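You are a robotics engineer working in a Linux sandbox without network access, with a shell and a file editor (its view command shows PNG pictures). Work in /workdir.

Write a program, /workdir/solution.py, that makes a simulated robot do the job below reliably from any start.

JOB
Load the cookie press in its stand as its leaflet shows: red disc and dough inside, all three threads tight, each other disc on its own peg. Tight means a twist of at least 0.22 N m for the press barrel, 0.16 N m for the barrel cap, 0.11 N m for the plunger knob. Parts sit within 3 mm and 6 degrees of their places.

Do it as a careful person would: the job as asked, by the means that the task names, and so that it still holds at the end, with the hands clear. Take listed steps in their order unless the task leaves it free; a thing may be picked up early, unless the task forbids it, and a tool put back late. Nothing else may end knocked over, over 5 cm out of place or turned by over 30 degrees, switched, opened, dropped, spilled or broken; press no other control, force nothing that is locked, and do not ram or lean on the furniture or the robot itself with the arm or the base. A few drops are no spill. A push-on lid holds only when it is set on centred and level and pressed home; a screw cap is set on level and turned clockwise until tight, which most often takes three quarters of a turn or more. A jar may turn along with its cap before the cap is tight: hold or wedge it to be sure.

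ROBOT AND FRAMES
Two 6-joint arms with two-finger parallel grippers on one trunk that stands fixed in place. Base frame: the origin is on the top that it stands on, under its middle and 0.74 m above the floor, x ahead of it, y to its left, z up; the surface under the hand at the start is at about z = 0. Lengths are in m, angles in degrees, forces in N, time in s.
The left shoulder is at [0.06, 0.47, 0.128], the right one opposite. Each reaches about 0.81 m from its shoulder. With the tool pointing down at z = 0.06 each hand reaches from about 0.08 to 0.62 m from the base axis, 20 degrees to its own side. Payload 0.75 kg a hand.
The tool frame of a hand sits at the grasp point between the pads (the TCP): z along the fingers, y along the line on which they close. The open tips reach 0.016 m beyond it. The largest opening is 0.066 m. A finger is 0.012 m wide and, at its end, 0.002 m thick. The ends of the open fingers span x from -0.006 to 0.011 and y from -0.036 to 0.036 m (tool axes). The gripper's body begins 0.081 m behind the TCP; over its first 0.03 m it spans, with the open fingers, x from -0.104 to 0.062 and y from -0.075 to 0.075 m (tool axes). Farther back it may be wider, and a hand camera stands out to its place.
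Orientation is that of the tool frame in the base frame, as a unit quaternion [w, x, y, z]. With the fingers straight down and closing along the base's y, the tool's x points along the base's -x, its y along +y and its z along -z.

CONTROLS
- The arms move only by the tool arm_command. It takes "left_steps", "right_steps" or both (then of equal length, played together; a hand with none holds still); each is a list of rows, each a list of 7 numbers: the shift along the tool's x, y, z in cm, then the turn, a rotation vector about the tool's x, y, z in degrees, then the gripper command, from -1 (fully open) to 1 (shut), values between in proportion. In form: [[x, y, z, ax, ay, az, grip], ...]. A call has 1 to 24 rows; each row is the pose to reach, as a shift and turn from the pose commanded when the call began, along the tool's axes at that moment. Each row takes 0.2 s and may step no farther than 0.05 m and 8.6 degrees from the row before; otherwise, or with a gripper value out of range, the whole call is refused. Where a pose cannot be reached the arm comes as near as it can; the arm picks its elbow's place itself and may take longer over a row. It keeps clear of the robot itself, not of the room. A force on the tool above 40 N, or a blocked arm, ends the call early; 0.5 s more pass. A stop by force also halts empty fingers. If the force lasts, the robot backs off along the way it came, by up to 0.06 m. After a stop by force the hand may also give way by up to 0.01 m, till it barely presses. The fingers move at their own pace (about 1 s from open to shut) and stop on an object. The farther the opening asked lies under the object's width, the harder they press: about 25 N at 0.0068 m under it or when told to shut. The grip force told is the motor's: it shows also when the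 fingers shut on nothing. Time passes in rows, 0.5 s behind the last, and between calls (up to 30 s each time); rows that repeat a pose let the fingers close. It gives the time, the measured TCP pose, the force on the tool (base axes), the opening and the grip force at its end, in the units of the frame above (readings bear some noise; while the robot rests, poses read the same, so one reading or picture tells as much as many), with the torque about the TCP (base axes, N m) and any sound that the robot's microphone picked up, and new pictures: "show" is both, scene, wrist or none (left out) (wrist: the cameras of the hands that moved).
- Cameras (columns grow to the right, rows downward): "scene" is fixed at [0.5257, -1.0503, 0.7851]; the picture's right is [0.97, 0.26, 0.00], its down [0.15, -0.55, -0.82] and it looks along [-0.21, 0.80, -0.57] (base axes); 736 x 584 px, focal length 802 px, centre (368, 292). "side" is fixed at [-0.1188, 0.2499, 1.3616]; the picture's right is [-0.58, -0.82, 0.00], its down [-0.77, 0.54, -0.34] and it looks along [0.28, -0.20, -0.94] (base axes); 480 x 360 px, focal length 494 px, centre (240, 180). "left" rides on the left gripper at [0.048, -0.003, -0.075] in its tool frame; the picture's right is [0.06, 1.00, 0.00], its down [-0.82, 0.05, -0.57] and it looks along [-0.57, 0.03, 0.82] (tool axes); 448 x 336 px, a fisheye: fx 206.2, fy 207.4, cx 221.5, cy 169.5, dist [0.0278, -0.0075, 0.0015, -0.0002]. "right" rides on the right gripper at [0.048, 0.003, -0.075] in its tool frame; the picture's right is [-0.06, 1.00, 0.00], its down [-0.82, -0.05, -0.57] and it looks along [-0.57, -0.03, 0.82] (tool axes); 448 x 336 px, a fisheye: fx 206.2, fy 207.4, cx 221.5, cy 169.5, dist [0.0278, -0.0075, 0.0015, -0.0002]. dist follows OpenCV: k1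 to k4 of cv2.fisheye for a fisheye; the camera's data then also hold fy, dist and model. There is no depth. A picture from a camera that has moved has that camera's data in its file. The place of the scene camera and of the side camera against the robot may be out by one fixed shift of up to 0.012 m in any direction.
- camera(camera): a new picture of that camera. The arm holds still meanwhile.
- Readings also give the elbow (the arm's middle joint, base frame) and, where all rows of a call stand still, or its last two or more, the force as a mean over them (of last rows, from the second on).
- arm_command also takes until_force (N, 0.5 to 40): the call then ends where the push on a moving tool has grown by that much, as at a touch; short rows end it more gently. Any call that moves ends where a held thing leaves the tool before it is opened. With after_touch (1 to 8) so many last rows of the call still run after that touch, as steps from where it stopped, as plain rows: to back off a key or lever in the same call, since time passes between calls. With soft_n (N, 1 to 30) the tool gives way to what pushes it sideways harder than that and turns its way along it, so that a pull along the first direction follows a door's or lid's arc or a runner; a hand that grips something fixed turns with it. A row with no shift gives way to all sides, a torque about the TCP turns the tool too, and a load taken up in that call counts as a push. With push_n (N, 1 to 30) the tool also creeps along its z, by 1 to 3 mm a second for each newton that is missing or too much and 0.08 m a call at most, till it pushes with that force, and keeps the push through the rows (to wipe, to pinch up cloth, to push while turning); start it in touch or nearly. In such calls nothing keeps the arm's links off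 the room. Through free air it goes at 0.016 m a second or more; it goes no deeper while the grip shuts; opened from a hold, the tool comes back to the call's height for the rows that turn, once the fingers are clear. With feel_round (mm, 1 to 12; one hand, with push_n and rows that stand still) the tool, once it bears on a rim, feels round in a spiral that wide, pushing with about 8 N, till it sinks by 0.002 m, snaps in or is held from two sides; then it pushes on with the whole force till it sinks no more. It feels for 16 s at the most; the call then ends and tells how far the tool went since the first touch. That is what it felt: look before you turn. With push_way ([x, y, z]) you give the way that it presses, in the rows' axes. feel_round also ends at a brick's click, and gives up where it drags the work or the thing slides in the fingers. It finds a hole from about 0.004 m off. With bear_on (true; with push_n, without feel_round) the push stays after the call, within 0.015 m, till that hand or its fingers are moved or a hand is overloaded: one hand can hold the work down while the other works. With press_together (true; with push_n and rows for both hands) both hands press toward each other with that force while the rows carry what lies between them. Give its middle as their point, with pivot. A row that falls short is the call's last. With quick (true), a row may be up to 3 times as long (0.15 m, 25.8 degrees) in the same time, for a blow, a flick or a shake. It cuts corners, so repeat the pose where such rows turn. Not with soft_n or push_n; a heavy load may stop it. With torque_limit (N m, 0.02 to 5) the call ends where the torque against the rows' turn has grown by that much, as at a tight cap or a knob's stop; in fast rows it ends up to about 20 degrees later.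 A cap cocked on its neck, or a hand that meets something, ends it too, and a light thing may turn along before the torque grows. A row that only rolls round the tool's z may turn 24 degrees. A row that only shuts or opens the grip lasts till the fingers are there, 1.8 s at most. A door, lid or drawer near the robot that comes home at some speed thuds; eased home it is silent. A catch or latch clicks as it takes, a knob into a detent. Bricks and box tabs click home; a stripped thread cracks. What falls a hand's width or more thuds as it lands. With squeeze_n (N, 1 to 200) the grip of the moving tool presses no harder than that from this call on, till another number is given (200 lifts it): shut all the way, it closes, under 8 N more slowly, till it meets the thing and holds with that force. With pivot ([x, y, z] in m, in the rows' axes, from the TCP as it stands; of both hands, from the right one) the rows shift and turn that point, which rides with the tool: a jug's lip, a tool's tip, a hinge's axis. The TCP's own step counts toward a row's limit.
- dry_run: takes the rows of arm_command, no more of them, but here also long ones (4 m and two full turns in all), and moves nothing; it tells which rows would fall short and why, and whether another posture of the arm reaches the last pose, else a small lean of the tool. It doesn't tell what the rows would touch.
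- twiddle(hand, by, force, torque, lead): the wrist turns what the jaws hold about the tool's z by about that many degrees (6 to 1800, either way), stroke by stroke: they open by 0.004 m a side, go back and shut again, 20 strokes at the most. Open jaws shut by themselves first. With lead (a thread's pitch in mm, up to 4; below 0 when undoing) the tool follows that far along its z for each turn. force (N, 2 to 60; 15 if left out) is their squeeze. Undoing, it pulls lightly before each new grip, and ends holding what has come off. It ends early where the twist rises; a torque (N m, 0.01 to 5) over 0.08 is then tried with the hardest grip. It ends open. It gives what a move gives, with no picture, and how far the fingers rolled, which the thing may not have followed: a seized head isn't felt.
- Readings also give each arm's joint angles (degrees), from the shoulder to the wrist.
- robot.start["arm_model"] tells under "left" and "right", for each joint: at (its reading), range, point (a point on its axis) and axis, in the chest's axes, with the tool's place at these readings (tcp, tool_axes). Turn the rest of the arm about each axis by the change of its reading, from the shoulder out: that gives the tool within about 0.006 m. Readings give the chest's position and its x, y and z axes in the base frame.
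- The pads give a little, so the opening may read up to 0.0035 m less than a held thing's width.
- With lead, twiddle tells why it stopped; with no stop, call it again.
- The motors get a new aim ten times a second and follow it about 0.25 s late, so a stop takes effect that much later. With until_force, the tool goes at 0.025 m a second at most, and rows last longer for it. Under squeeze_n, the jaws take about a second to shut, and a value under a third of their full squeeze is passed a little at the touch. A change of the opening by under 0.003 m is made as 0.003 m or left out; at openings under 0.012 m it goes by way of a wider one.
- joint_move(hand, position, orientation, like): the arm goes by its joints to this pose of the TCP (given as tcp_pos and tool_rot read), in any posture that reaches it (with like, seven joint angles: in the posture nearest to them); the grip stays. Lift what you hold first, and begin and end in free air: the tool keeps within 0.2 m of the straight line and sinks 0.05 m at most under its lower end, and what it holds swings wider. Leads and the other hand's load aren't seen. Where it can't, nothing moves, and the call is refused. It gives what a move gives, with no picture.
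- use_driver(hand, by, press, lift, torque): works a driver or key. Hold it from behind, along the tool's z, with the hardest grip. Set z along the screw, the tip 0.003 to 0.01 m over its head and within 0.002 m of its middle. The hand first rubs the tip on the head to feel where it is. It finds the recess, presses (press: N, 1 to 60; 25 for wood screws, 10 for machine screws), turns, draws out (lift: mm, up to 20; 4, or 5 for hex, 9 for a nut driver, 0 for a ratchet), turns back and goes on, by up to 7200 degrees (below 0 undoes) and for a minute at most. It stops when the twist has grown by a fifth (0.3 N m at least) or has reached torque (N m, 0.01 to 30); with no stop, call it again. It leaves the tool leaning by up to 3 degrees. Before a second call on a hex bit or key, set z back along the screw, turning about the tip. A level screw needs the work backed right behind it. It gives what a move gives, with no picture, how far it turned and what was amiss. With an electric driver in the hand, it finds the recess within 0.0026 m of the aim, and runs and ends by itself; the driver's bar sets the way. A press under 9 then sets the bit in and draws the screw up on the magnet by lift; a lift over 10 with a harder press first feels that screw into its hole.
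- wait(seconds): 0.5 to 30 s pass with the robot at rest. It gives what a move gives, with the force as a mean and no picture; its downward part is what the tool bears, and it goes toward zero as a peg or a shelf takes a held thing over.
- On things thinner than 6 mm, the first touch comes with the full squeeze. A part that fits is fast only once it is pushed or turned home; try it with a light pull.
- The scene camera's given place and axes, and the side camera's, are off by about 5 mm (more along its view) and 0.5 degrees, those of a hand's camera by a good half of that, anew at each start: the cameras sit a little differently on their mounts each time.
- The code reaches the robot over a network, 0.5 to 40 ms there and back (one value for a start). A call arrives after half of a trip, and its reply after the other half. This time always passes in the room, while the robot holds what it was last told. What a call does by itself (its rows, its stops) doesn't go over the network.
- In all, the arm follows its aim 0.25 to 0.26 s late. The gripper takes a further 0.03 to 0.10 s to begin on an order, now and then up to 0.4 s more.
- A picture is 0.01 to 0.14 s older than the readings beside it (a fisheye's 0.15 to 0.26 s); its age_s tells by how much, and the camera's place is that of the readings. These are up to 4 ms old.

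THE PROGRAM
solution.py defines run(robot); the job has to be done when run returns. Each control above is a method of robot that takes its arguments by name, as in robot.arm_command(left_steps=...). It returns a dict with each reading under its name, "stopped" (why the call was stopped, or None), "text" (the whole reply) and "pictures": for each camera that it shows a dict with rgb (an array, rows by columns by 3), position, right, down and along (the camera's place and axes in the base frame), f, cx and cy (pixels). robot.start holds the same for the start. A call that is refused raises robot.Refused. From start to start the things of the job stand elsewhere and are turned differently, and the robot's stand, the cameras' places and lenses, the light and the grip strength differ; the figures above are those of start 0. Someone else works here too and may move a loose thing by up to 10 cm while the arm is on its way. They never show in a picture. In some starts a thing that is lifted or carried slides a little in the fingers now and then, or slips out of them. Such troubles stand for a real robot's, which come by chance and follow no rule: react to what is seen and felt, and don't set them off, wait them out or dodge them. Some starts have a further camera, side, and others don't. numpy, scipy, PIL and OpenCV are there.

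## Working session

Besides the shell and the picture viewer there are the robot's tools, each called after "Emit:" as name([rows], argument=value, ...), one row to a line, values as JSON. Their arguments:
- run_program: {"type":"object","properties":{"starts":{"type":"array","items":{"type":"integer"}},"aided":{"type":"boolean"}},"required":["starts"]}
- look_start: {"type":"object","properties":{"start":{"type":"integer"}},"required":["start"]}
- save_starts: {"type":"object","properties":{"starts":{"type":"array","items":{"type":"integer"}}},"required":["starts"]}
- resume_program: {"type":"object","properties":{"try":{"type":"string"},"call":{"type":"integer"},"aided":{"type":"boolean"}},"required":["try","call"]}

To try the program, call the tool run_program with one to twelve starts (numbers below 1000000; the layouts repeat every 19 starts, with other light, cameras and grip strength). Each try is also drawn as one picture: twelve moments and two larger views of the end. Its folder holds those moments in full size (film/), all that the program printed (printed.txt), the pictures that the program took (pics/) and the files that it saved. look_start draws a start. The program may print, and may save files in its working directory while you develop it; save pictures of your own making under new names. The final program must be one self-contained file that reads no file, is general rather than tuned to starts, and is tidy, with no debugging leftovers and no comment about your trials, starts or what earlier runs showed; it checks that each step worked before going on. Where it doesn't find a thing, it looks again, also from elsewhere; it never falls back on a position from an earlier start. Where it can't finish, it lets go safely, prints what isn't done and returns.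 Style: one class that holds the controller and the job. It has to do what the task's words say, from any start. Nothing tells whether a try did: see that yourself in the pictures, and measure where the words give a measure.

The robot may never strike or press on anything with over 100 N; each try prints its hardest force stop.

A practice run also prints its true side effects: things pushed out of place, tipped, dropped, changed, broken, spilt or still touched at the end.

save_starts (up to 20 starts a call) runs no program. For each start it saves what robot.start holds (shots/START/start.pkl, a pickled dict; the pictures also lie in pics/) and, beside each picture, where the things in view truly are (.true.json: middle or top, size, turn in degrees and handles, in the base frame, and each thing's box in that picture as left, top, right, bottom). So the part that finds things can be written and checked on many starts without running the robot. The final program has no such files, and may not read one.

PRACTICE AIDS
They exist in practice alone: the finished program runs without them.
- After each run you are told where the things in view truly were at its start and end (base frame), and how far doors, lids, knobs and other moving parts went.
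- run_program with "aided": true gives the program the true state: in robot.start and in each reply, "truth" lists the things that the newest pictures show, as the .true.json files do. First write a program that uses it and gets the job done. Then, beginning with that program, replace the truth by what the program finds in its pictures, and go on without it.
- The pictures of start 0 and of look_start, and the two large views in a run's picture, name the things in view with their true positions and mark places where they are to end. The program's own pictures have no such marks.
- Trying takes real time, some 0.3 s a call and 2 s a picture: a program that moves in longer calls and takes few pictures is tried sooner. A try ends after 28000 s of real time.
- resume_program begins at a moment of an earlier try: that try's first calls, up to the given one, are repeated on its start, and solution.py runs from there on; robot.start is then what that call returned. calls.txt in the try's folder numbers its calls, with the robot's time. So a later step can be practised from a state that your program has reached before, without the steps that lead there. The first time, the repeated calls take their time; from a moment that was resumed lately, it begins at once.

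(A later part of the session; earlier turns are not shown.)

View /workdir/v/a.png

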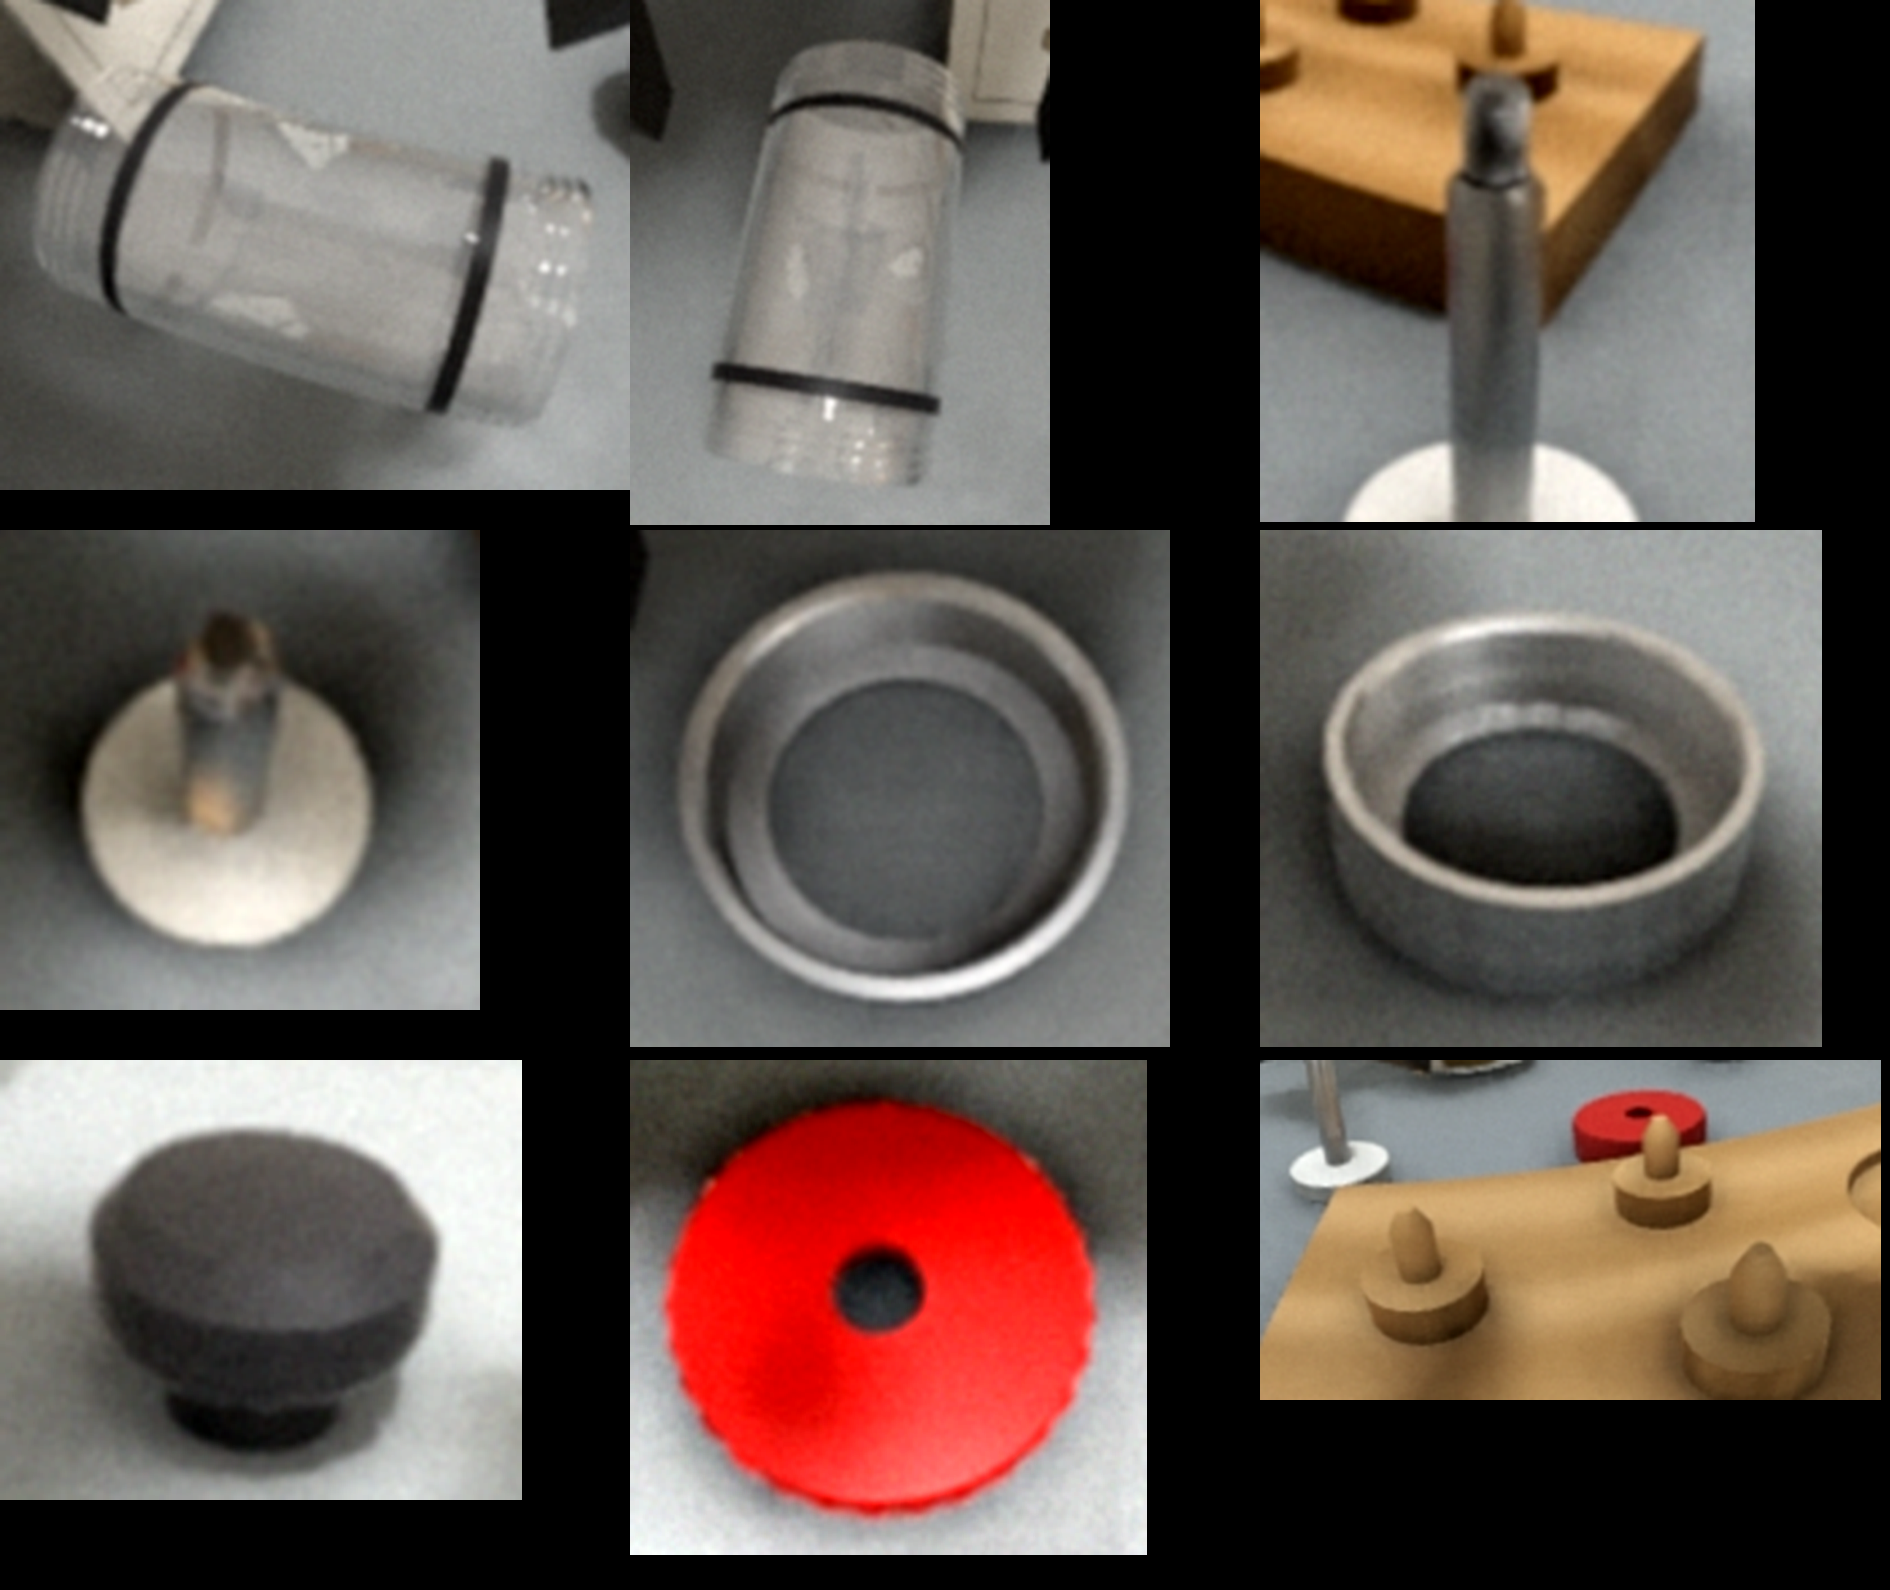

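```bash
cd /workdir; ls . runs; cat runs/003_start0/pics/056_right.json; echo; cat lib0.py | head -40; python3 - <<'E'
import pickle,numpy as np
for i in range(19):
    s=pickle.load(open(f'shots/{i}/start.pkl','rb'))
    p=s['pictures']
    print(i,s['left_tcp_pos'],s['right_tcp_pos'],s['chest position'],'|',p['scene']['position'].round(2),p['scene']['f'],p['scene']['rgb'].shape[:2],p['side']['position'].round(2),p['side']['f'],p['left']['f'],p['left']['rgb'].shape[:2],s['arm_model']['left']['point'][0],s['left_finger_gap'])
E
```

```text
.:
lib0.py
mont.py
pics
runs
shots
solution.py
start0
v

runs:
002_start0
003_start0
{"position": [0.1885, -0.0812, 0.2367], "right": [-0.8318, 0.555, -0.0017], "down": [0.4516, 0.6786, 0.5793], "along": [0.3226, 0.481, -0.8151], "f": 206.2, "cx": 221.5, "cy": 169.5, "fy": 207.4, "dist": [0.0278, -0.0075, 0.0015, -0.0002], "model": "fisheye", "age_s": 0.196}
import numpy as np, time, pickle
from scipy.spatial.transform import Rotation as Rot
def qR(q): return Rot.from_quat([q[1],q[2],q[3],q[0]]).as_matrix()
def Rq(R):
    q=Rot.from_matrix(R).as_quat(); return [float(q[3]),float(q[0]),float(q[1]),float(q[2])]
DOWN=np.diag([-1.,1,-1])
def ori(yaw=0,pitch=0):
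    return Rot.from_euler('z',yaw,degrees=True).as_matrix()@Rot.from_euler('y',-pitch,degrees=True).as_matrix()@DOWN
class C:
    def __init__(s,robot):
        s.r=robot; s.o=robot.start
        s.cmd={h:(np.array(s.o[h+'_tcp_pos']),qR(s.o[h+'_tool_rot'])) for h in('left','right')}
        s.g={'left':-1,'right':-1}
    def move(s,h,p,R,**k):
        p=np.array(p,float)
        while True:
            p0,R0=s.cmd[h]
            d=R0.T@(p-p0); rv=Rot.from_matrix(R0.T@R).as_rotvec(degrees=True)
            n=int(max(1,np.ceil(np.linalg.norm(d)/0.03),np.ceil(np.linalg.norm(rv)/8)))
            m=min(n,24)
            rows=[[*(d*100*i/n),*(rv*i/n),s.g[h]] for i in range(1,m+1)]
            s.o=s.r.arm_command(**{h+'_steps':[[float(x) for x in r] for r in rows]},**(k if m==n else {}))
            s.cmd[h]=(p0+R0@d*m/n,R0@Rot.from_rotvec(rv*m/n,degrees=True).as_matrix())
            if m==n: break
        e=np.array(s.o[h+'_tcp_pos'])-p
        print(h,np.round(p,3),'err',np.round(e*1000,1),np.round(Rot.from_matrix(qR(s.o[h+'_tool_rot'])@R.T).as_rotvec(degrees=True),1),s.o[h+'_wrist_force'],s.o['stopped'],s.o['t'])
        return s.o
0 [0.3357, 0.1064, 0.2191] [0.3274, -0.1311, 0.2556] [0.0, -0.0, 0.1281] | [ 0.53 -1.05  0.79] 802.3 (584, 736) [-0.12  0.25  1.36] 494.5 206.2 (336, 448) [0.06, 0.47, -0.048] 0.066
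1 [0.3488, 0.0491, 0.218] [0.2888, -0.2041, 0.3045] [-0.0001, 0.0001, 0.128] | [-0.22  0.49  1.18] 802.3 (584, 736) [-0.09 -0.14  1.34] 494.5 206.2 (336, 448) [0.06, 0.47, -0.048] 0.0659
2 [0.3101, 0.1689, 0.2552] [0.3301, -0.1244, 0.2181] [-0.0001, -0.0, 0.128] | [-0.09 -0.96  1.44] 802.3 (584, 736) [-0.23  0.09  1.32] 494.5 206.2 (336, 448) [0.06, 0.47, -0.048] 0.066
3 [0.3391, 0.0942, 0.2178] [0.3204, -0.147, 0.2186] [-0.0001, -0.0001, 0.1279] | [-0.51 -0.74  0.76] 802.3 (584, 736) [-0.04 -0.08  1.01] 346.0 206.2 (336, 448) [0.06, 0.47, -0.048] 0.066
4 [0.3139, 0.2757, 0.2755] [0.3482, -0.0576, 0.2177] [0.0001, 0.0, 0.1278] | [ 0.14 -1.28  1.09] 802.3 (584, 736) [ 0.09 -0.11  1.03] 284.8 206.2 (336, 448) [0.06, 0.47, -0.048] 0.0661
5 [0.3372, 0.1023, 0.2188] [0.3162, -0.1559, 0.2198] [0.0001, 0.0, 0.1281] | [-0.21 -0.36  0.89] 671.4 (584, 736) [-0.08  0.01  1.41] 494.5 206.2 (336, 448) [0.06, 0.47, -0.048] 0.0661
6 [0.3322, 0.1182, 0.2193] [0.3178, -0.152, 0.2198] [-0.0001, -0.0, 0.1279] | [-0.43 -0.48  1.11] 802.3 (584, 736) [0.01 0.22 1.04] 305.6 206.2 (336, 448) [0.06, 0.47, -0.048] 0.066
7 [0.3376, 0.1017, 0.2514] [0.3195, -0.149, 0.2196] [0.0, -0.0, 0.1281] | [ 0.37 -0.94  0.88] 802.3 (584, 736) [-0.03  0.07  1.02] 390.8 206.2 (336, 448) [0.06, 0.47, -0.048] 0.0659
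8 [0.3431, 0.0819, 0.2184] [0.3173, -0.153, 0.2198] [-0.0, 0.0001, 0.1281] | [-0.5  -1.49  1.42] 802.3 (584, 736) [-0.06  0.08  0.97] 427.5 206.2 (336, 448) [0.06, 0.47, -0.048] 0.066
9 [0.3469, 0.0616, 0.2174] [0.2925, -0.1989, 0.2663] [-0.0001, 0.0, 0.1279] | [ 0.32 -0.8   0.71] 790.5 (584, 736) [ 0.07 -0.35  1.03] 341.8 206.2 (336, 448) [0.06, 0.47, -0.048] 0.0659
10 [0.3364, 0.1058, 0.2626] [0.3274, -0.1306, 0.2476] [-0.0, -0.0, 0.1282] | [-0.56 -0.7   0.81] 802.3 (584, 736) [-0.02 -0.09  0.99] 304.4 206.2 (336, 448) [0.06, 0.47, -0.048] 0.0661
11 [0.3379, 0.0997, 0.2176] [0.3133, -0.7317, 0.2677] [0.0002, 0.0, 0.1279] | [-0.05 -0.8   0.97] 569.6 (584, 736) [-0.13 -0.09  1.14] 454.1 206.2 (336, 448) [0.06, 0.47, -0.048] 0.0659
12 [0.3706, 0.1912, 0.2199] [0.3197, -0.1486, 0.2467] [0.0001, 0.0001, 0.1281] | [0.56 0.49 0.85] 581.0 (584, 736) [-0.04  0.01  1.01] 400.3 206.2 (336, 448) [0.06, 0.47, -0.048] 0.0659
13 [0.3199, 0.149, 0.2589] [0.3326, -0.1169, 0.2191] [-0.0001, -0.0001, 0.128] | [ 0.02 -0.74  1.07] 802.3 (584, 736) [-0.15  0.3   1.29] 494.5 206.2 (336, 448) [0.06, 0.47, -0.048] 0.066
14 [0.3466, 0.0649, 0.2186] [0.3454, -0.2348, 0.2204] [0.0001, 0.0, 0.128] | [ 0.39 -0.98  0.89] 802.3 (584, 736) [-0.04 -0.19  0.97] 346.1 206.2 (336, 448) [0.06, 0.47, -0.048] 0.066
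15 [0.2883, 0.0004, 0.2171] [0.3955, -0.4696, 0.2125] [-0.0002, -0.0001, 0.128] | [-0.27 -0.63  0.85] 614.3 (584, 736) [-0.15 -0.08  1.1 ] 408.4 206.2 (336, 448) [0.06, 0.47, -0.048] 0.066
16 [0.3452, 0.0707, 0.2436] [0.3131, -0.1625, 0.2573] [0.0001, -0.0001, 0.1279] | [-0.25 -0.39  0.84] 655.0 (584, 736) [-0.09  0.23  1.39] 463.9 206.2 (336, 448) [0.06, 0.47, -0.048] 0.0661
17 [0.3442, 0.0727, 0.2176] [0.3671, -0.1982, 0.2187] [-0.0001, -0.0, 0.128] | [0.09 0.55 0.86] 699.2 (584, 736) [-0.11  0.16  1.35] 494.5 206.2 (336, 448) [0.06, 0.47, -0.048] 0.0659
18 [0.3052, 0.1785, 0.2948] [0.3448, -0.0752, 0.2174] [-0.0, -0.0, 0.128] | [-0.69 -1.    1.07] 802.3 (584, 736) [0.04 0.23 1.04] 364.5 206.2 (336, 448) [0.06, 0.47, -0.048] 0.066
```

```bash
cd /workdir; cat > dv.py <<'E'
"""development helpers"""
import numpy as np, cv2, json, glob, pickle
from scipy.spatial.transform import Rotation as Rot
from scipy.optimize import least_squares
from scipy.ndimage import map_coordinates
def load(f):
    d=json.load(open(f[:-4]+'.json')); d['rgb']=cv2.imread(f)[:,:,::-1].copy(); return d
class Cam:
    def __init__(s,d):
        s.d=d; s.p=np.array(d['position'],float); R=np.array([d['right'],d['down'],d['along']],float).T
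        u,_,v=np.linalg.svd(R); s.R=u@v; s.rgb=d['rgb']; s.fish=d.get('model')=='fisheye'
    def proj(s,P,x=None):
        R,p=s.R,s.p
        if x is not None: R=Rot.from_rotvec(x[:3]).as_matrix()@R; p=p+x[3:6]
        q=(np.asarray(P)-p)@R; d=s.d
        if s.fish:
            r=np.hypot(q[...,0],q[...,1])+1e-12; t=np.arctan2(r,q[...,2]); k=d['dist']; t2=t*t
            g=t*(1+t2*(k[0]+t2*(k[1]+t2*(k[2]+t2*k[3]))))/r
            return np.stack([d['cx']+d['f']*g*q[...,0],d['cy']+d['fy']*g*q[...,1]],-1)
        return np.stack([d['cx']+d['f']*q[...,0]/q[...,2],d['cy']+d['f']*q[...,1]/q[...,2]],-1)
    def ray(s,uv,x=None):
        uv=np.asarray(uv,float); d=s.d; R=s.R
        if x is not None: R=Rot.from_rotvec(x[:3]).as_matrix()@R
        a=(uv[...,0]-d['cx'])/d['f']; b=(uv[...,1]-d['cy'])/d.get('fy',d['f'])
        if s.fish:
            r=np.hypot(a,b)+1e-12; t=r.copy(); k=d['dist']
            for _ in range(8): t2=t*t; t=r/(1+t2*(k[0]+t2*(k[1]+t2*(k[2]+t2*k[3]))))
            q=np.stack([np.sin(t)*a/r,np.sin(t)*b/r,np.cos(t)],-1)
        else: q=np.stack([a,b,np.ones_like(a)],-1); q/=np.linalg.norm(q,axis=-1,keepdims=True)
        return q@R.T
def Rz(a): return Rot.from_euler('z',a,degrees=True).as_matrix()
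E
cat > t1.py <<'E'
from dv import *
# hand-read points (montage scale 1.4, pictures turned by 180 degrees)
def px(x,y,col,row): return np.array([447-((x-627*col+.5)/1.4-.5),335-((y-470*row+.5)/1.4-.5)])
obs={ '045':[('c--',px(465,284,0,0)),('c-+',px(250,214,0,0)),('rec',px(323,330,0,0)),('tipA',px(165,452,0,0))],
 '049':[('c-+',px(943,130,1,0)),('c++',px(782,409,1,0)),('rec',px(1003,191,1,0)),('tipE',px(916,404,1,0)),('bossE',px(919,402,1,0)),('bossA',px(912,264,1,0)),('bossB',px(1027,304,1,0)),('tipB',px(1035,293,1,0)),('tipA',px(909,248,1,0))],
 '053':[('c-+',px(1742,310,2,0)),('c++',px(1435,360,2,0)),('rec',px(1752,362,2,0)),('tipA',px(1602,322,2,0)),('bossA',px(1602,354,2,0)),('tipE',px(1473,370,2,0)),('bossE',px(1478,405,2,0)),('tipB',px(1653,388,2,0)),('bossB',px(1650,428,2,0))],
 '056':[('c++',px(181,769,0,1)),('c+-',px(182,925,0,1)),('c--',px(486,877,0,1)),('rec',px(412,815,0,1)),('tipB',px(313,877,0,1)),('bossB',px(314,876,0,1)),('bossE',px(221,839,0,1)),('tipE',px(212,837,0,1)),('bossA',px(302,789,0,1))]}
cams={k:Cam(load(f'runs/003_start0/pics/{k}_right.png')) for k in obs}
def pts(g):
    h=0.025
    d={'c--':[-.115,.065,h],'c-+':[-.115,-.065,h],'c++':[.115,-.065,h],'c+-':[.115,.065,h],'rec':[g[0],0,h],
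    'bossA':[g[1],-g[2],g[4]],'bossB':[g[1],g[2],g[4]],'bossE':[g[3],0,g[4]],'tipA':[g[1],-g[2],g[5]],'tipB':[g[1],g[2],g[5]],'tipE':[g[3],0,g[5]]}
    return {k:Rz(155)@v+[.207,-.053,0] for k,v in d.items()}
def f(x):
    P=pts(x[:6]); return np.concatenate([cams[k].proj(P[n],x[6+6*i:12+6*i])-uv for i,k in enumerate(obs) for n,uv in obs[k]])
r=least_squares(f,np.r_[-.07,.015,.035,.08,.035,.055,np.zeros(24)],loss='soft_l1')
print(r.x[:6].round(4),np.abs(r.fun).max(),r.fun.std())
for i,k in enumerate(obs): x=r.x[6+6*i:12+6*i]; print(k,np.degrees(x[:3]).round(2),(x[3:]*1000).round(1))
E
python3 t1.py
```

```text
[-0.0671  0.011   0.032   0.0748  0.0358  0.054 ] 1.906115246576519 0.5414805479077626
045 [1.78 2.85 0.91] [ 6.4 -3.8  8.6]
049 [0.08 3.13 0.67] [ 7.9 -1.6 11.5]
053 [ 1.09  1.36 -1.37] [ 7.  -1.7  5.9]
056 [-0.08  3.06  0.61] [ 4.2 -0.   6.4]
```

```bash
cd /workdir; cat > lib1.py <<'E'
import numpy as np, time, pickle
from scipy.spatial.transform import Rotation as Rot
def qR(q): return Rot.from_quat([q[1],q[2],q[3],q[0]]).as_matrix()
def Rq(R):
    q=Rot.from_matrix(R).as_quat(); return [float(q[3]),float(q[0]),float(q[1]),float(q[2])]
DOWN=np.diag([-1.,1,-1])
def ori(yaw=0,pitch=0):
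    return Rot.from_euler('z',yaw,degrees=True).as_matrix()@Rot.from_euler('y',-pitch,degrees=True).as_matrix()@DOWN
class Kin:
    def __init__(s,m,chest=(0,0,0.128)):
        k=[0,1,3,4,5,6]
        s.at=np.radians(np.array(m['at'])[k]); s.lim=np.radians(np.array(m['range'])[k]); s.pt=np.array(m['point'])[k]+chest
        s.ax=np.array(m['axis'])[k]; s.ax/=np.linalg.norm(s.ax,axis=1)[:,None]
        s.p=np.array(m['tcp'])+chest; u,_,v=np.linalg.svd(np.array(m['tool_axes']).T); s.R=u@v
    def fk(s,q,jac=False):
        R=np.eye(3); t=np.zeros(3); A=[];P=[]
        Rs=Rot.from_rotvec(s.ax*(q-s.at)[:,None]).as_matrix()
        for i in range(6):
            A.append(R@s.ax[i]); P.append(R@s.pt[i]+t)
            t=t+R@(s.pt[i]-Rs[i]@s.pt[i]); R=R@Rs[i]
        p=R@s.p+t; R=R@s.R
        if not jac: return p,R
        A=np.array(A);P=np.array(P)
        return p,R,np.vstack([np.cross(A,p-P).T,A.T]),P
    def ik(s,p,R,q):
        q=np.array(q,float)
        for _ in range(60):
            p1,R1,J,_=s.fk(q,True); e=np.r_[p-p1,0.2*Rot.from_matrix(R@R1.T).as_rotvec()]; J[3:]*=0.2
            if np.linalg.norm(e)<1e-6: break
            d=np.linalg.solve(J.T@J+1e-5*np.eye(6),J.T@e); q=np.clip(q+d*min(1,0.3/np.abs(d).max()),s.lim[:,0],s.lim[:,1])
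        return q,np.linalg.norm(e)
class C:
    def __init__(s,robot):
        s.r=robot; s.o=robot.start
        s.cmd={h:(np.array(s.o[h+'_tcp_pos']),qR(s.o[h+'_tool_rot'])) for h in('left','right')}
        s.g={'left':-1,'right':-1}; s.log=[]
        s.k={h:Kin(s.o['arm_model'][h]) for h in s.g}; s.verbose=False
    def q(s,h): return np.radians(np.array(s.o[h+'_joint angles'])[[0,1,3,4,5,6]])
    def rec(s,h,tag=''):
        s.log.append(dict(h=h,tag=tag,cmd=s.cmd[h],o=s.o))
    def save(s): pickle.dump((s.r.start,s.log),open('log.pkl','wb'))
    def move(s,h,p,R,step=0.03,hold=0,tag='',**k):
        p=np.array(p,float)
        while True:
            p0,R0=s.cmd[h]
            d=R0.T@(p-p0); rv=Rot.from_matrix(R0.T@R).as_rotvec(degrees=True)
            n=int(max(1,np.ceil(np.linalg.norm(d)/step),np.ceil(np.linalg.norm(rv)/8)))
            m=min(n,24-hold)
            rows=[[*(d*100*i/n),*(rv*i/n),s.g[h]] for i in range(1,m+1)]
            if m==n: rows+=[rows[-1]]*hold
            s.o=s.r.arm_command(**{h+'_steps':[[float(x) for x in r] for r in rows]},**(k if m==n else {}))
            s.cmd[h]=(p0+R0@d*m/n,R0@Rot.from_rotvec(rv*m/n,degrees=True).as_matrix())
            if m==n: break
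        e=np.array(s.o[h+'_tcp_pos'])-p
        s.rec(h,tag)
        if s.verbose or s.o['stopped'] or np.linalg.norm(e)>0.02: print(h,np.round(p,3),'err',np.round(e*1000,1),np.round(Rot.from_matrix(qR(s.o[h+'_tool_rot'])@R.T).as_rotvec(degrees=True),1),s.o[h+'_wrist_force'],s.o['stopped'],s.o['t'])
        return s.o
E
cat lib1.py > solution.py; cat >> solution.py <<'E'
def run(robot):
    c=C(robot)
    T={t['name']:t for t in robot.start['truth']}
    print(robot.dry_run(left_steps=[[-40,0,0,0,0,0,-1]])['text'])
    c.move('left',[0.25,0.35,0.25],ori(-30))
    h='right'; P=np.array([0.3,-0.1,0.14]); R=ori(45)
    c.move(h,P,R,tag='start')
    for i in range(3):
        c.o=robot.wait(seconds=1.0); c.rec(h,'wait')
    for ax in range(3):
        e=np.eye(3)[ax]*0.002
        for k in [1,2,3,4,5,6,7,8,7,6,5,4,3,2,1,0,-1,-2,-3,-4,-3,-2,-1,0]:
            c.move(h,P+k*e,R,tag='ax%d'%ax)
    S=np.array(T['press stand']['centre'])
    rng=np.random.default_rng(1)
    for h,base in (('right',np.array([0.06,-0.47])),('left',np.array([0.06,0.47]))):
        for i in range(20):
            for _ in range(200):
                az=np.degrees(np.arctan2(S[1]-base[1],S[0]-base[0]))
                pitch=rng.choice([0,0,0,20,40,60]); yaw=az+(rng.uniform(-100,100) if pitch==0 else rng.uniform(-35,35))
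                R=ori(yaw,pitch); d=rng.uniform(0.06,0.14)+pitch/60*0.05
                p=S+np.r_[rng.uniform(-0.04,0.04,2),0]-R@np.array([0.3*d,0,d])
                q,e=c.k[h].ik(p,R,c.q(h))
                if e<1e-4 and q[2]>0.5 and p[0]>0.17 and p[2]>0.09: break
            else: continue
            c.move(h,p,R,hold=2,show='wrist',tag='pic')
        c.move(h,[0.3,0.35*np.sign(base[1]),0.25],ori(-30*np.sign(base[1])))
    c.save()
E
```

```text
(no output)
```

Emit:
run_program(starts=[3], aided=true)

```text
start 3: the program ran to its end; ended at 175 s after 120 calls; force stops 0; side effects: none; picture: runs/004_start3/film.png
truly, at the start (base frame, m): press stand middle [0.303, -0.02, 0.028], turned -92.0 degrees; nose ring middle [0.159, 0.016, 0.01], turned 44.0 degrees; blue disc middle [0.202, -0.26, 0.016], turned -97.0 degrees; red disc middle [0.276, -0.269, 0.016], turned -97.0 degrees; green disc middle [0.349, -0.278, 0.016], turned -97.0 degrees; yellow disc middle [0.423, -0.287, 0.016], turned -97.0 degrees; chilled dough log middle [0.212, 0.29, 0.034], turned -88.0 degrees; press plunger middle [0.37, 0.175, 0.045], turned 158.0 degrees; press barrel middle [0.479, 0.101, 0.026], turned -125.0 degrees; barrel cap middle [0.339, 0.345, 0.009], turned 74.0 degrees; plunger knob middle [0.43, -0.022, 0.016], turned 68.0 degrees; ribbed drainer middle [0.312, -0.274, 0.007], turned -97.0 degrees; white saucer middle [0.212, 0.29, 0.007], turned -88.0 degrees; press leaflet middle [0.634, 0.02, 0.133], turned -90.0 degrees; cake pillar middle [0.357, -0.53, 0.05], turned -90.0 degrees; sugar bee middle [0.305, -0.53, 0.038], turned 0.0 degrees
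truly, at the end (base frame, m): press stand middle [0.303, -0.02, 0.028], turned -92.0 degrees; nose ring middle [0.159, 0.016, 0.01], turned 44.0 degrees; blue disc middle [0.202, -0.26, 0.016], turned -97.0 degrees; red disc middle [0.276, -0.269, 0.016], turned -97.0 degrees; green disc middle [0.349, -0.278, 0.016], turned -97.0 degrees; yellow disc middle [0.423, -0.287, 0.016], turned -97.0 degrees; chilled dough log middle [0.212, 0.29, 0.034], turned -88.0 degrees; press plunger middle [0.37, 0.175, 0.045], turned 158.0 degrees; press barrel middle [0.479, 0.101, 0.026], turned -125.0 degrees; barrel cap middle [0.339, 0.345, 0.009], turned 74.0 degrees; plunger knob middle [0.43, -0.022, 0.016], turned 68.0 degrees; ribbed drainer middle [0.312, -0.274, 0.007], turned -97.0 degrees; sugar bee middle [0.305, -0.53, 0.038], turned 0.0 degrees; cake pillar middle [0.357, -0.53, 0.05], turned -90.0 degrees; sugar bee middle [0.253, -0.53, 0.038], turned 0.0 degrees; sugar bee middle [0.305, -0.585, 0.038], turned 0.0 degrees
left hand would fall short: row 1 (row 1: the arm is stretched; short by 0.309 m and 0.0 degrees; no clear posture reaches the last pose from here)
left [0.255 0.048 0.13 ] err [ 13.3 -19.4   7. ] [  8.4   3.3 -19.8] [1.7, -2.0, -0.8] None 142.9
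left [ 0.295 -0.027  0.188] err [-13.  -33.1   2.2] [  7.2   2.5 -19.8] [-0.5, 0.9, 0.7] None 145.6
left [ 0.278 -0.02   0.169] err [-10.5 -22.9 -17.5] [  9.7   3.8 -19.7] [0.3, -1.7, -1.0] None 146.9
left [0.277 0.144 0.163] err [ 44.4 -34.6  15.5] [  8.1   3.5 -20.1] [2.5, -2.9, -0.3] None 149.1
left [0.337 0.004 0.125] err [-10.  -38.   -1.7] [  7.9   2.9 -20.6] [-2.3, 4.3, -0.5] None 151.7
left [ 0.333 -0.053  0.125] err [-28.5 -34.1  -6.4] [  7.6   2.7 -19.7] [-1.9, 5.1, -0.4] None 155.3
left [0.268 0.078 0.194] err [ 22.4 -33.3   6.6] [  8.4   3.5 -20.2] [2.6, -2.5, -0.2] None 157.4
left [ 0.325 -0.001  0.138] err [-11.6 -26.7  11.9] [  2.5  -0.6 -29.9] [-0.8, 1.0, 0.2] None 160.1
left [0.287 0.06  0.161] err [ 23.9 -16.6   3.7] [  3.6   0.3 -30. ] [4.1, -3.0, -0.1] None 165.1
left [ 0.308 -0.039  0.164] err [-31.3 -12.5   7.5] [  3.3  -0.2 -30. ] [-2.6, 4.2, -1.8] None 171.4
left [0.3  0.35 0.25] err [160.2 -64.6  26. ] [  2.3  -0.  -30.3] [-2.4, 1.5, -2.5] None 174.9
```

```bash
cd /workdir; cat > t2.py <<'E'
from lib1 import *
st,log=pickle.load(open('runs/004_start3/log.pkl','rb'))
K={h:Kin(st['arm_model'][h]) for h in('left','right')}
np.set_printoptions(suppress=True,linewidth=200,precision=2)
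mx=0
for i,l in enumerate(log):
    h=l['h'];o=l['o']; q=np.radians(np.array(o[h+'_joint angles'])[[0,1,3,4,5,6]]); p=np.array(o[h+'_tcp_pos']);R=qR(o[h+'_tool_rot'])
    p1,R1=K[h].fk(q); mx=max(mx,np.linalg.norm(p1-p))
    qm,_=K[h].ik(p,R,q); qc,_=K[h].ik(*l['cmd'],q)
    if l['tag'] in('start','wait') or (l['tag'] in('ax0','ax2')): print(l['tag'],o['t'],'cmd',((l['cmd'][0]-[.3,-.1,.14])*1000).round(0),'meas',((p-[.3,-.1,.14])*1000).round(1),'dq',np.degrees(qm-qc),o[h+'_wrist_force'])
    if l['tag']=='pic' and h=='right': print(np.degrees(qm).round(0),np.degrees(qm-qc),((p-l['cmd'][0])*1000).round(1))
print(mx)
for l in log[-22:-10]:
    if 'fall' in l['o']['text'] or 'short' in l['o']['text']: print(l['o']['text']); break
E
python3 t2.py
```

```text
start 4.3 cmd [ 0.  0. -0.] meas [ 1.1 -0.8  7.1] dq [-0.13 -0.5  -0.63 -0.1   0.78  0.48] [-0.4, 0.1, 1.6]
wait 5.8 cmd [ 0.  0. -0.] meas [ 1.  -0.8  6.6] dq [-0.12 -0.49 -0.54 -0.1   0.69  0.49] [-0.6, -0.7, 1.1]
wait 7.4 cmd [ 0.  0. -0.] meas [ 0.7 -0.9  6.2] dq [-0.09 -0.53 -0.42 -0.1   0.6   0.41] [0.2, 1.2, 1.5]
wait 8.9 cmd [ 0.  0. -0.] meas [ 0.6 -1.   5.9] dq [-0.05 -0.5  -0.4  -0.2   0.62  0.47] [0.3, 0.8, 1.8]
ax0 9.6 cmd [2. 0. 0.] meas [ 0.9 -1.   3.6] dq [ 0.09 -0.36 -0.15 -0.1   0.58  0.55] [-1.7, -1.8, -0.9]
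ax0 10.4 cmd [4. 0. 0.] meas [ 2.  -1.6  2.8] dq [ 0.12 -0.47  0.15 -0.03  0.47  0.35] [-1.3, -1.4, -0.3]
ax0 11.1 cmd [6. 0. 0.] meas [3.9 0.  2. ] dq [ 0.27 -0.25 -0.01 -0.1   0.32  0.51] [-1.6, -1.7, -1.6]
ax0 11.8 cmd [8. 0. 0.] meas [ 6.8 -0.8  2. ] dq [ 0.09 -0.22 -0.05 -0.03  0.43  0.42] [-1.6, -3.0, -1.4]
ax0 12.6 cmd [10.  0.  0.] meas [ 8.8 -0.6  2.1] dq [ 0.1  -0.19 -0.11 -0.03  0.47  0.33] [-1.6, -1.8, -0.4]
ax0 13.3 cmd [12.  0.  0.] meas [10.7 -0.5  1.2] dq [ 0.12 -0.16  0.01 -0.03  0.31  0.46] [-1.4, -2.2, 0.1]
ax0 14.1 cmd [14.  0.  0.] meas [12.9 -0.2  1.7] dq [ 0.14 -0.17 -0.07 -0.1   0.3   0.49] [-1.9, -3.0, -1.1]
ax0 14.9 cmd [16.  0.  0.] meas [15.   0.2  2.1] dq [ 0.16 -0.11 -0.24 -0.1   0.41  0.41] [-0.8, -2.3, -0.9]
ax0 15.6 cmd [14.  0.  0.] meas [15.   0.2  2.1] dq [-0.05  0.11 -0.58 -0.1   0.53  0.2 ] [1.3, 1.3, 0.7]
ax0 16.4 cmd [12.  0.  0.] meas [14.6  0.1  1.3] dq [-0.25  0.37 -0.81 -0.03  0.6   0.09] [0.6, 1.2, 0.7]
ax0 17.1 cmd [10.  0.  0.] meas [12.1  0.1 -0.9] dq [-0.17  0.6  -0.74 -0.1   0.61  0.18] [0.5, 2.1, 0.4]
ax0 17.9 cmd [8. 0. 0.] meas [ 9.6  0.2 -2.7] dq [-0.06  0.78 -0.66 -0.22  0.58  0.32] [1.6, 3.5, 0.5]
ax0 18.6 cmd [6. 0. 0.] meas [ 8.2  0.5 -3.4] dq [-0.13  0.98 -0.83 -0.16  0.64  0.13] [1.7, 1.8, 0.6]
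ax0 19.3 cmd [4. 0. 0.] meas [ 6.1  0.4 -5.4] dq [-0.16  1.1  -0.6  -0.09  0.4   0.09] [1.5, 3.0, 0.0]
ax0 20.1 cmd [2. 0. 0.] meas [ 4.6  0.9 -6.2] dq [-0.16  1.37 -0.85 -0.12  0.54  0.08] [2.4, 2.7, 0.3]
ax0 20.8 cmd [0. 0. 0.] meas [ 2.2  0.4 -5.6] dq [-0.16  1.22 -0.74 -0.11  0.57  0.09] [2.0, 2.4, -0.2]
ax0 21.5 cmd [-2.  0.  0.] meas [ 0.5  1.  -6.5] dq [-0.15  1.38 -0.81 -0.11  0.48  0.1 ] [2.0, 2.5, -0.1]
ax0 22.3 cmd [-4.  0.  0.] meas [-2.   1.  -6.9] dq [-0.1   1.34 -0.67 -0.1   0.38  0.25] [1.6, 3.1, 0.5]
ax0 23.0 cmd [-6.  0.  0.] meas [-4.2  0.3 -6.5] dq [-0.13  1.19 -0.51 -0.1   0.37  0.22] [2.2, 3.1, 0.9]
ax0 23.7 cmd [-8.  0.  0.] meas [-5.8  0.7 -6. ] dq [-0.15  1.28 -0.74 -0.1   0.51  0.2 ] [1.3, 2.7, -0.1]
ax0 24.5 cmd [-6.  0.  0.] meas [-5.8  0.7 -5.9] dq [ 0.07  1.07 -0.45 -0.1   0.43  0.42] [1.2, 1.0, -0.8]
ax0 25.2 cmd [-4.  0.  0.] meas [-5.2  0.4 -5.8] dq [ 0.2   0.87 -0.17 -0.1   0.35  0.41] [1.2, 0.2, -0.6]
ax0 25.9 cmd [-2.  0.  0.] meas [-3.1 -0.2 -4.8] dq [ 0.17  0.57  0.08 -0.14  0.15  0.53] [0.1, -0.1, -0.7]
ax0 26.7 cmd [0. 0. 0.] meas [-1.6  0.3 -3.2] dq [ 0.25  0.43 -0.02 -0.12  0.23  0.5 ] [-0.8, -1.6, -0.9]
ax2 45.1 cmd [0. 0. 2.] meas [ 0.6 -1.9  1.8] dq [-0.11 -0.15  0.26 -0.19  0.02 -0.  ] [-0.2, -1.9, -0.8]
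ax2 45.9 cmd [0. 0. 4.] meas [ 0.8 -2.3  3.2] dq [-0.19 -0.11  0.32 -0.13  0.01 -0.09] [-1.2, -1.6, -0.8]
ax2 46.6 cmd [0. 0. 6.] meas [ 0.7 -2.   4.3] dq [-0.16 -0.04  0.39 -0.13 -0.13 -0.06] [-0.9, -2.1, -0.7]
ax2 47.3 cmd [0. 0. 8.] meas [ 0.7 -1.8  6. ] dq [-0.15 -0.    0.39 -0.13 -0.16 -0.05] [-1.2, -2.8, -0.1]
ax2 48.1 cmd [ 0.  0. 10.] meas [ 0.8 -1.6  8. ] dq [-0.13  0.15  0.17 -0.16  0.07 -0.03] [-1.1, -2.5, -1.5]
ax2 48.8 cmd [ 0.  0. 12.] meas [ 1.  -1.5 10.3] dq [-0.15  0.18  0.07 -0.16  0.14 -0.04] [-0.8, -1.3, -1.2]
ax2 49.5 cmd [ 0.  0. 14.] meas [ 1.  -1.6 11.5] dq [-0.15  0.18  0.21 -0.16 -0.01 -0.05] [-1.4, -2.4, -0.5]
ax2 50.3 cmd [ 0.  0. 16.] meas [ 0.7 -1.9 11.6] dq [-0.13  0.26  0.46 -0.19 -0.18 -0.02] [-0.7, -0.4, -1.0]
ax2 51.0 cmd [ 0.  0. 14.] meas [ 0.7 -1.8 11.8] dq [-0.16  0.17  0.17 -0.09  0.14 -0.07] [0.0, -1.1, -0.3]
ax2 51.8 cmd [ 0.  0. 12.] meas [ 1.2 -1.2 11.7] dq [-0.15  0.2  -0.24 -0.16  0.42 -0.05] [0.9, -0.1, -0.7]
ax2 52.5 cmd [ 0.  0. 10.] meas [ 1.9  0.1 11.6] dq [-0.16  0.21 -0.63 -0.1   0.48 -0.06] [0.8, 1.0, 0.3]
ax2 53.2 cmd [0. 0. 8.] meas [ 1.4 -0.1 10.8] dq [-0.13 -0.02 -0.51 -0.07  0.44 -0.04] [1.1, 1.7, 0.8]
ax2 54.0 cmd [0. 0. 6.] meas [ 1.5 -0.5  8.7] dq [-0.14 -0.14 -0.31 -0.13  0.27 -0.04] [1.2, 1.1, 0.0]
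ax2 54.7 cmd [0. 0. 4.] meas [1.7 0.1 7. ] dq [-0.09 -0.1  -0.44 -0.2   0.25  0.02] [0.1, 1.1, 1.5]
ax2 55.4 cmd [0. 0. 2.] meas [1.8 0.  5.8] dq [-0.15 -0.18 -0.47 -0.1   0.3  -0.06] [0.6, 0.2, 1.8]
ax2 56.2 cmd [0. 0. 0.] meas [1.6 0.1 3.9] dq [-0.12 -0.19 -0.47 -0.1   0.31 -0.03] [0.2, 0.4, 2.2]
ax2 56.9 cmd [ 0.  0. -2.] meas [1.6 0.1 3.1] dq [-0.14 -0.35 -0.47 -0.07  0.31 -0.04] [0.0, 1.0, 0.2]
ax2 57.6 cmd [ 0.  0. -4.] meas [1.9 0.5 1.7] dq [-0.11 -0.34 -0.6  -0.14  0.34 -0.01] [-0.5, 0.0, 0.8]
ax2 58.4 cmd [ 0.  0. -6.] meas [ 1.6 -0.1 -1.6] dq [-0.11 -0.32 -0.38 -0.17  0.25  0.  ] [0.9, 0.8, 1.1]
ax2 59.1 cmd [ 0.  0. -8.] meas [ 1.5  0.1 -2.4] dq [-0.08 -0.35 -0.57 -0.17  0.47  0.03] [0.0, 0.3, 1.5]
ax2 59.9 cmd [ 0.  0. -6.] meas [ 1.5  0.2 -2.9] dq [-0.12 -0.27 -0.19 -0.07 -0.04  0.13] [-0.8, -1.3, 0.6]
ax2 60.6 cmd [ 0.  0. -4.] meas [ 1.2 -0.5 -3. ] dq [-0.08 -0.18  0.08 -0.2  -0.18  0.19] [-1.1, -1.1, 1.2]
ax2 61.3 cmd [ 0.  0. -2.] meas [ 0.3 -1.4 -2.7] dq [-0.09 -0.12  0.32 -0.1  -0.13  0.16] [-0.9, -1.5, -0.9]
ax2 62.1 cmd [0. 0. 0.] meas [ 0.4 -1.5 -1.6] dq [-0.09  0.01  0.3  -0.13 -0.08  0.16] [-0.7, -1.5, -2.2]
[ 60.  34.  64.  -0.  82. -92.] [-0.07 -0.23  0.16 -0.37  0.09  0.53] [ 1.2 -1.7  1.3]
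[63. 17. 81. -3. 64.  8.] [-0.21  1.3  -0.72 -0.03  0.64 -0.19] [ 2.5  0.7 -7.6]
[ 66.  43.  43.  -0.  95. -46.] [-0.17 -0.23  0.08 -0.11  0.17  0.14] [ 1.5 -1.6  1.7]
[62. 34. 61. -0. 86. 40.] [ 0.2   1.22 -0.3  -0.22  0.08  0.11] [-0.6  1.1 -9.4]
[ 86. -11. 137. -88.  35. 111.] [ 0.03  0.76 -0.14 -0.38  0.22  0.29] [ 0.6  1.2 -3.2]
[ 65.  35.  50.  -0.  95. -93.] [-0.05  0.1  -0.35 -0.25  0.31  0.19] [ 1.2 -0.5  1. ]
[ 89. -15. 138. -80.  44. 108.] [-0.06  0.24 -0.08 -0.72  0.26  0.39] [1.3 0.7 0.8]
[66. 39. 50. -0. 91. -1.] [ 0.31  0.2  -0.63 -0.35  0.52  0.4 ] [-1.4  1.   1.5]
[ 68.  41.  46.  -0.  94. -64.] [ 0.01 -0.17  0.16 -0.34  0.02  0.2 ] [ 0.8 -1.   0.8]
[66. 19. 79. -2. 63.  4.] [-0.11  1.17 -0.49 -0.06  0.17 -0.14] [ 2.   1.5 -7.6]
[ 64.  19.  79.   4.  64. -12.] [ 0.15  0.95  0.14 -0.52  0.16  0.39] [ 0.  -0.5 -9.7]
[66. 37. 57. -0. 86. 10.] [-0.02 -0.34  0.42 -0.25 -0.03 -0.04] [ 0.4 -1.7  1. ]
[ 67.  37.  58.  -0.  85. -61.] [-0.07  1.38 -0.99 -0.3   0.54  0.65] [ 2.2  0.7 -7.5]
[ 53.  -5. 113.  29.  41. -47.] [ 0.17  0.52 -0.03 -0.27  0.05 -0.13] [-0.4  0.7 -4. ]
[65. 40. 46. -0. 93. 18.] [-0.1   0.44 -1.06 -0.32  0.6  -0.36] [2.5 0.3 1.4]
[  31.    2.  121.   76.   51. -110.] [ 0.05 -0.3  -0.15  0.09 -0.06 -0.27] [0.4 0.6 3.2]
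[ 59.  32.  67.  -0.  81. -56.] [-0.07 -0.46  0.43 -0.01 -0.2  -0.22] [ 0.1 -1.2  1.9]
[ 64.  32.  68.  -0.  80. -62.] [ 0.12  0.22 -0.22 -0.35  0.01  0.29] [ 0.5  0.7 -0.8]
[62. 29. 71. -0. 81. 64.] [ 0.14  1.36 -0.5  -0.21  0.32  0.04] [-0.   0.9 -9. ]
[ 62.   4. 116. -12.  22.  16.] [ 0.38  0.8  -0.26 -1.84  0.43  1.71] [-0.2  0.7 -5.2]
0.0010364361333211759
t: 142.9
left_tcp_pos: [0.2686, 0.0287, 0.1365]
left_tool_rot: [0.377, 0.483, 0.761, -0.213]
left_wrist_force: [1.7, -2.0, -0.8]
left_wrist_torque: [0.08, 0.02, 0.04]
left_finger_gap: 0.066
left_gripper_force: 0.0
left_joint angles: [66.0, 3.9, 0.0, 118.7, -28.0, 6.9, 27.5]
left_elbow: [0.0919, 0.397, 0.4229]
left hand out of reach, approached as far as the arm can: row 5 (row 5: the arm can't take that pose from this posture; short by 0.008 m and 7.0 degrees)
right_tcp_pos: [0.2992, -0.3481, 0.2486]
right_tool_rot: [0.0, -0.257, 0.966, 0.005]
right_wrist_force: [-0.6, 0.1, -0.2]
right_wrist_torque: [0.05, 0.02, 0.0]
right_finger_gap: 0.066
right_gripper_force: 0.1
right_joint angles: [26.6, -17.1, 0.0, 104.1, 0.5, 93.0, -3.2]
right_elbow: [0.0321, -0.484, 0.4319]
left joints allow a turn about the tool's z of: [210.0, -150.0]
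chest position: [-0.0001, -0.0001, 0.1279]
chest axes: [[1.0, 0.0, 0.0], [0.0, 1.0, 0.0], [0.0, 0.0, 1.0]]
```

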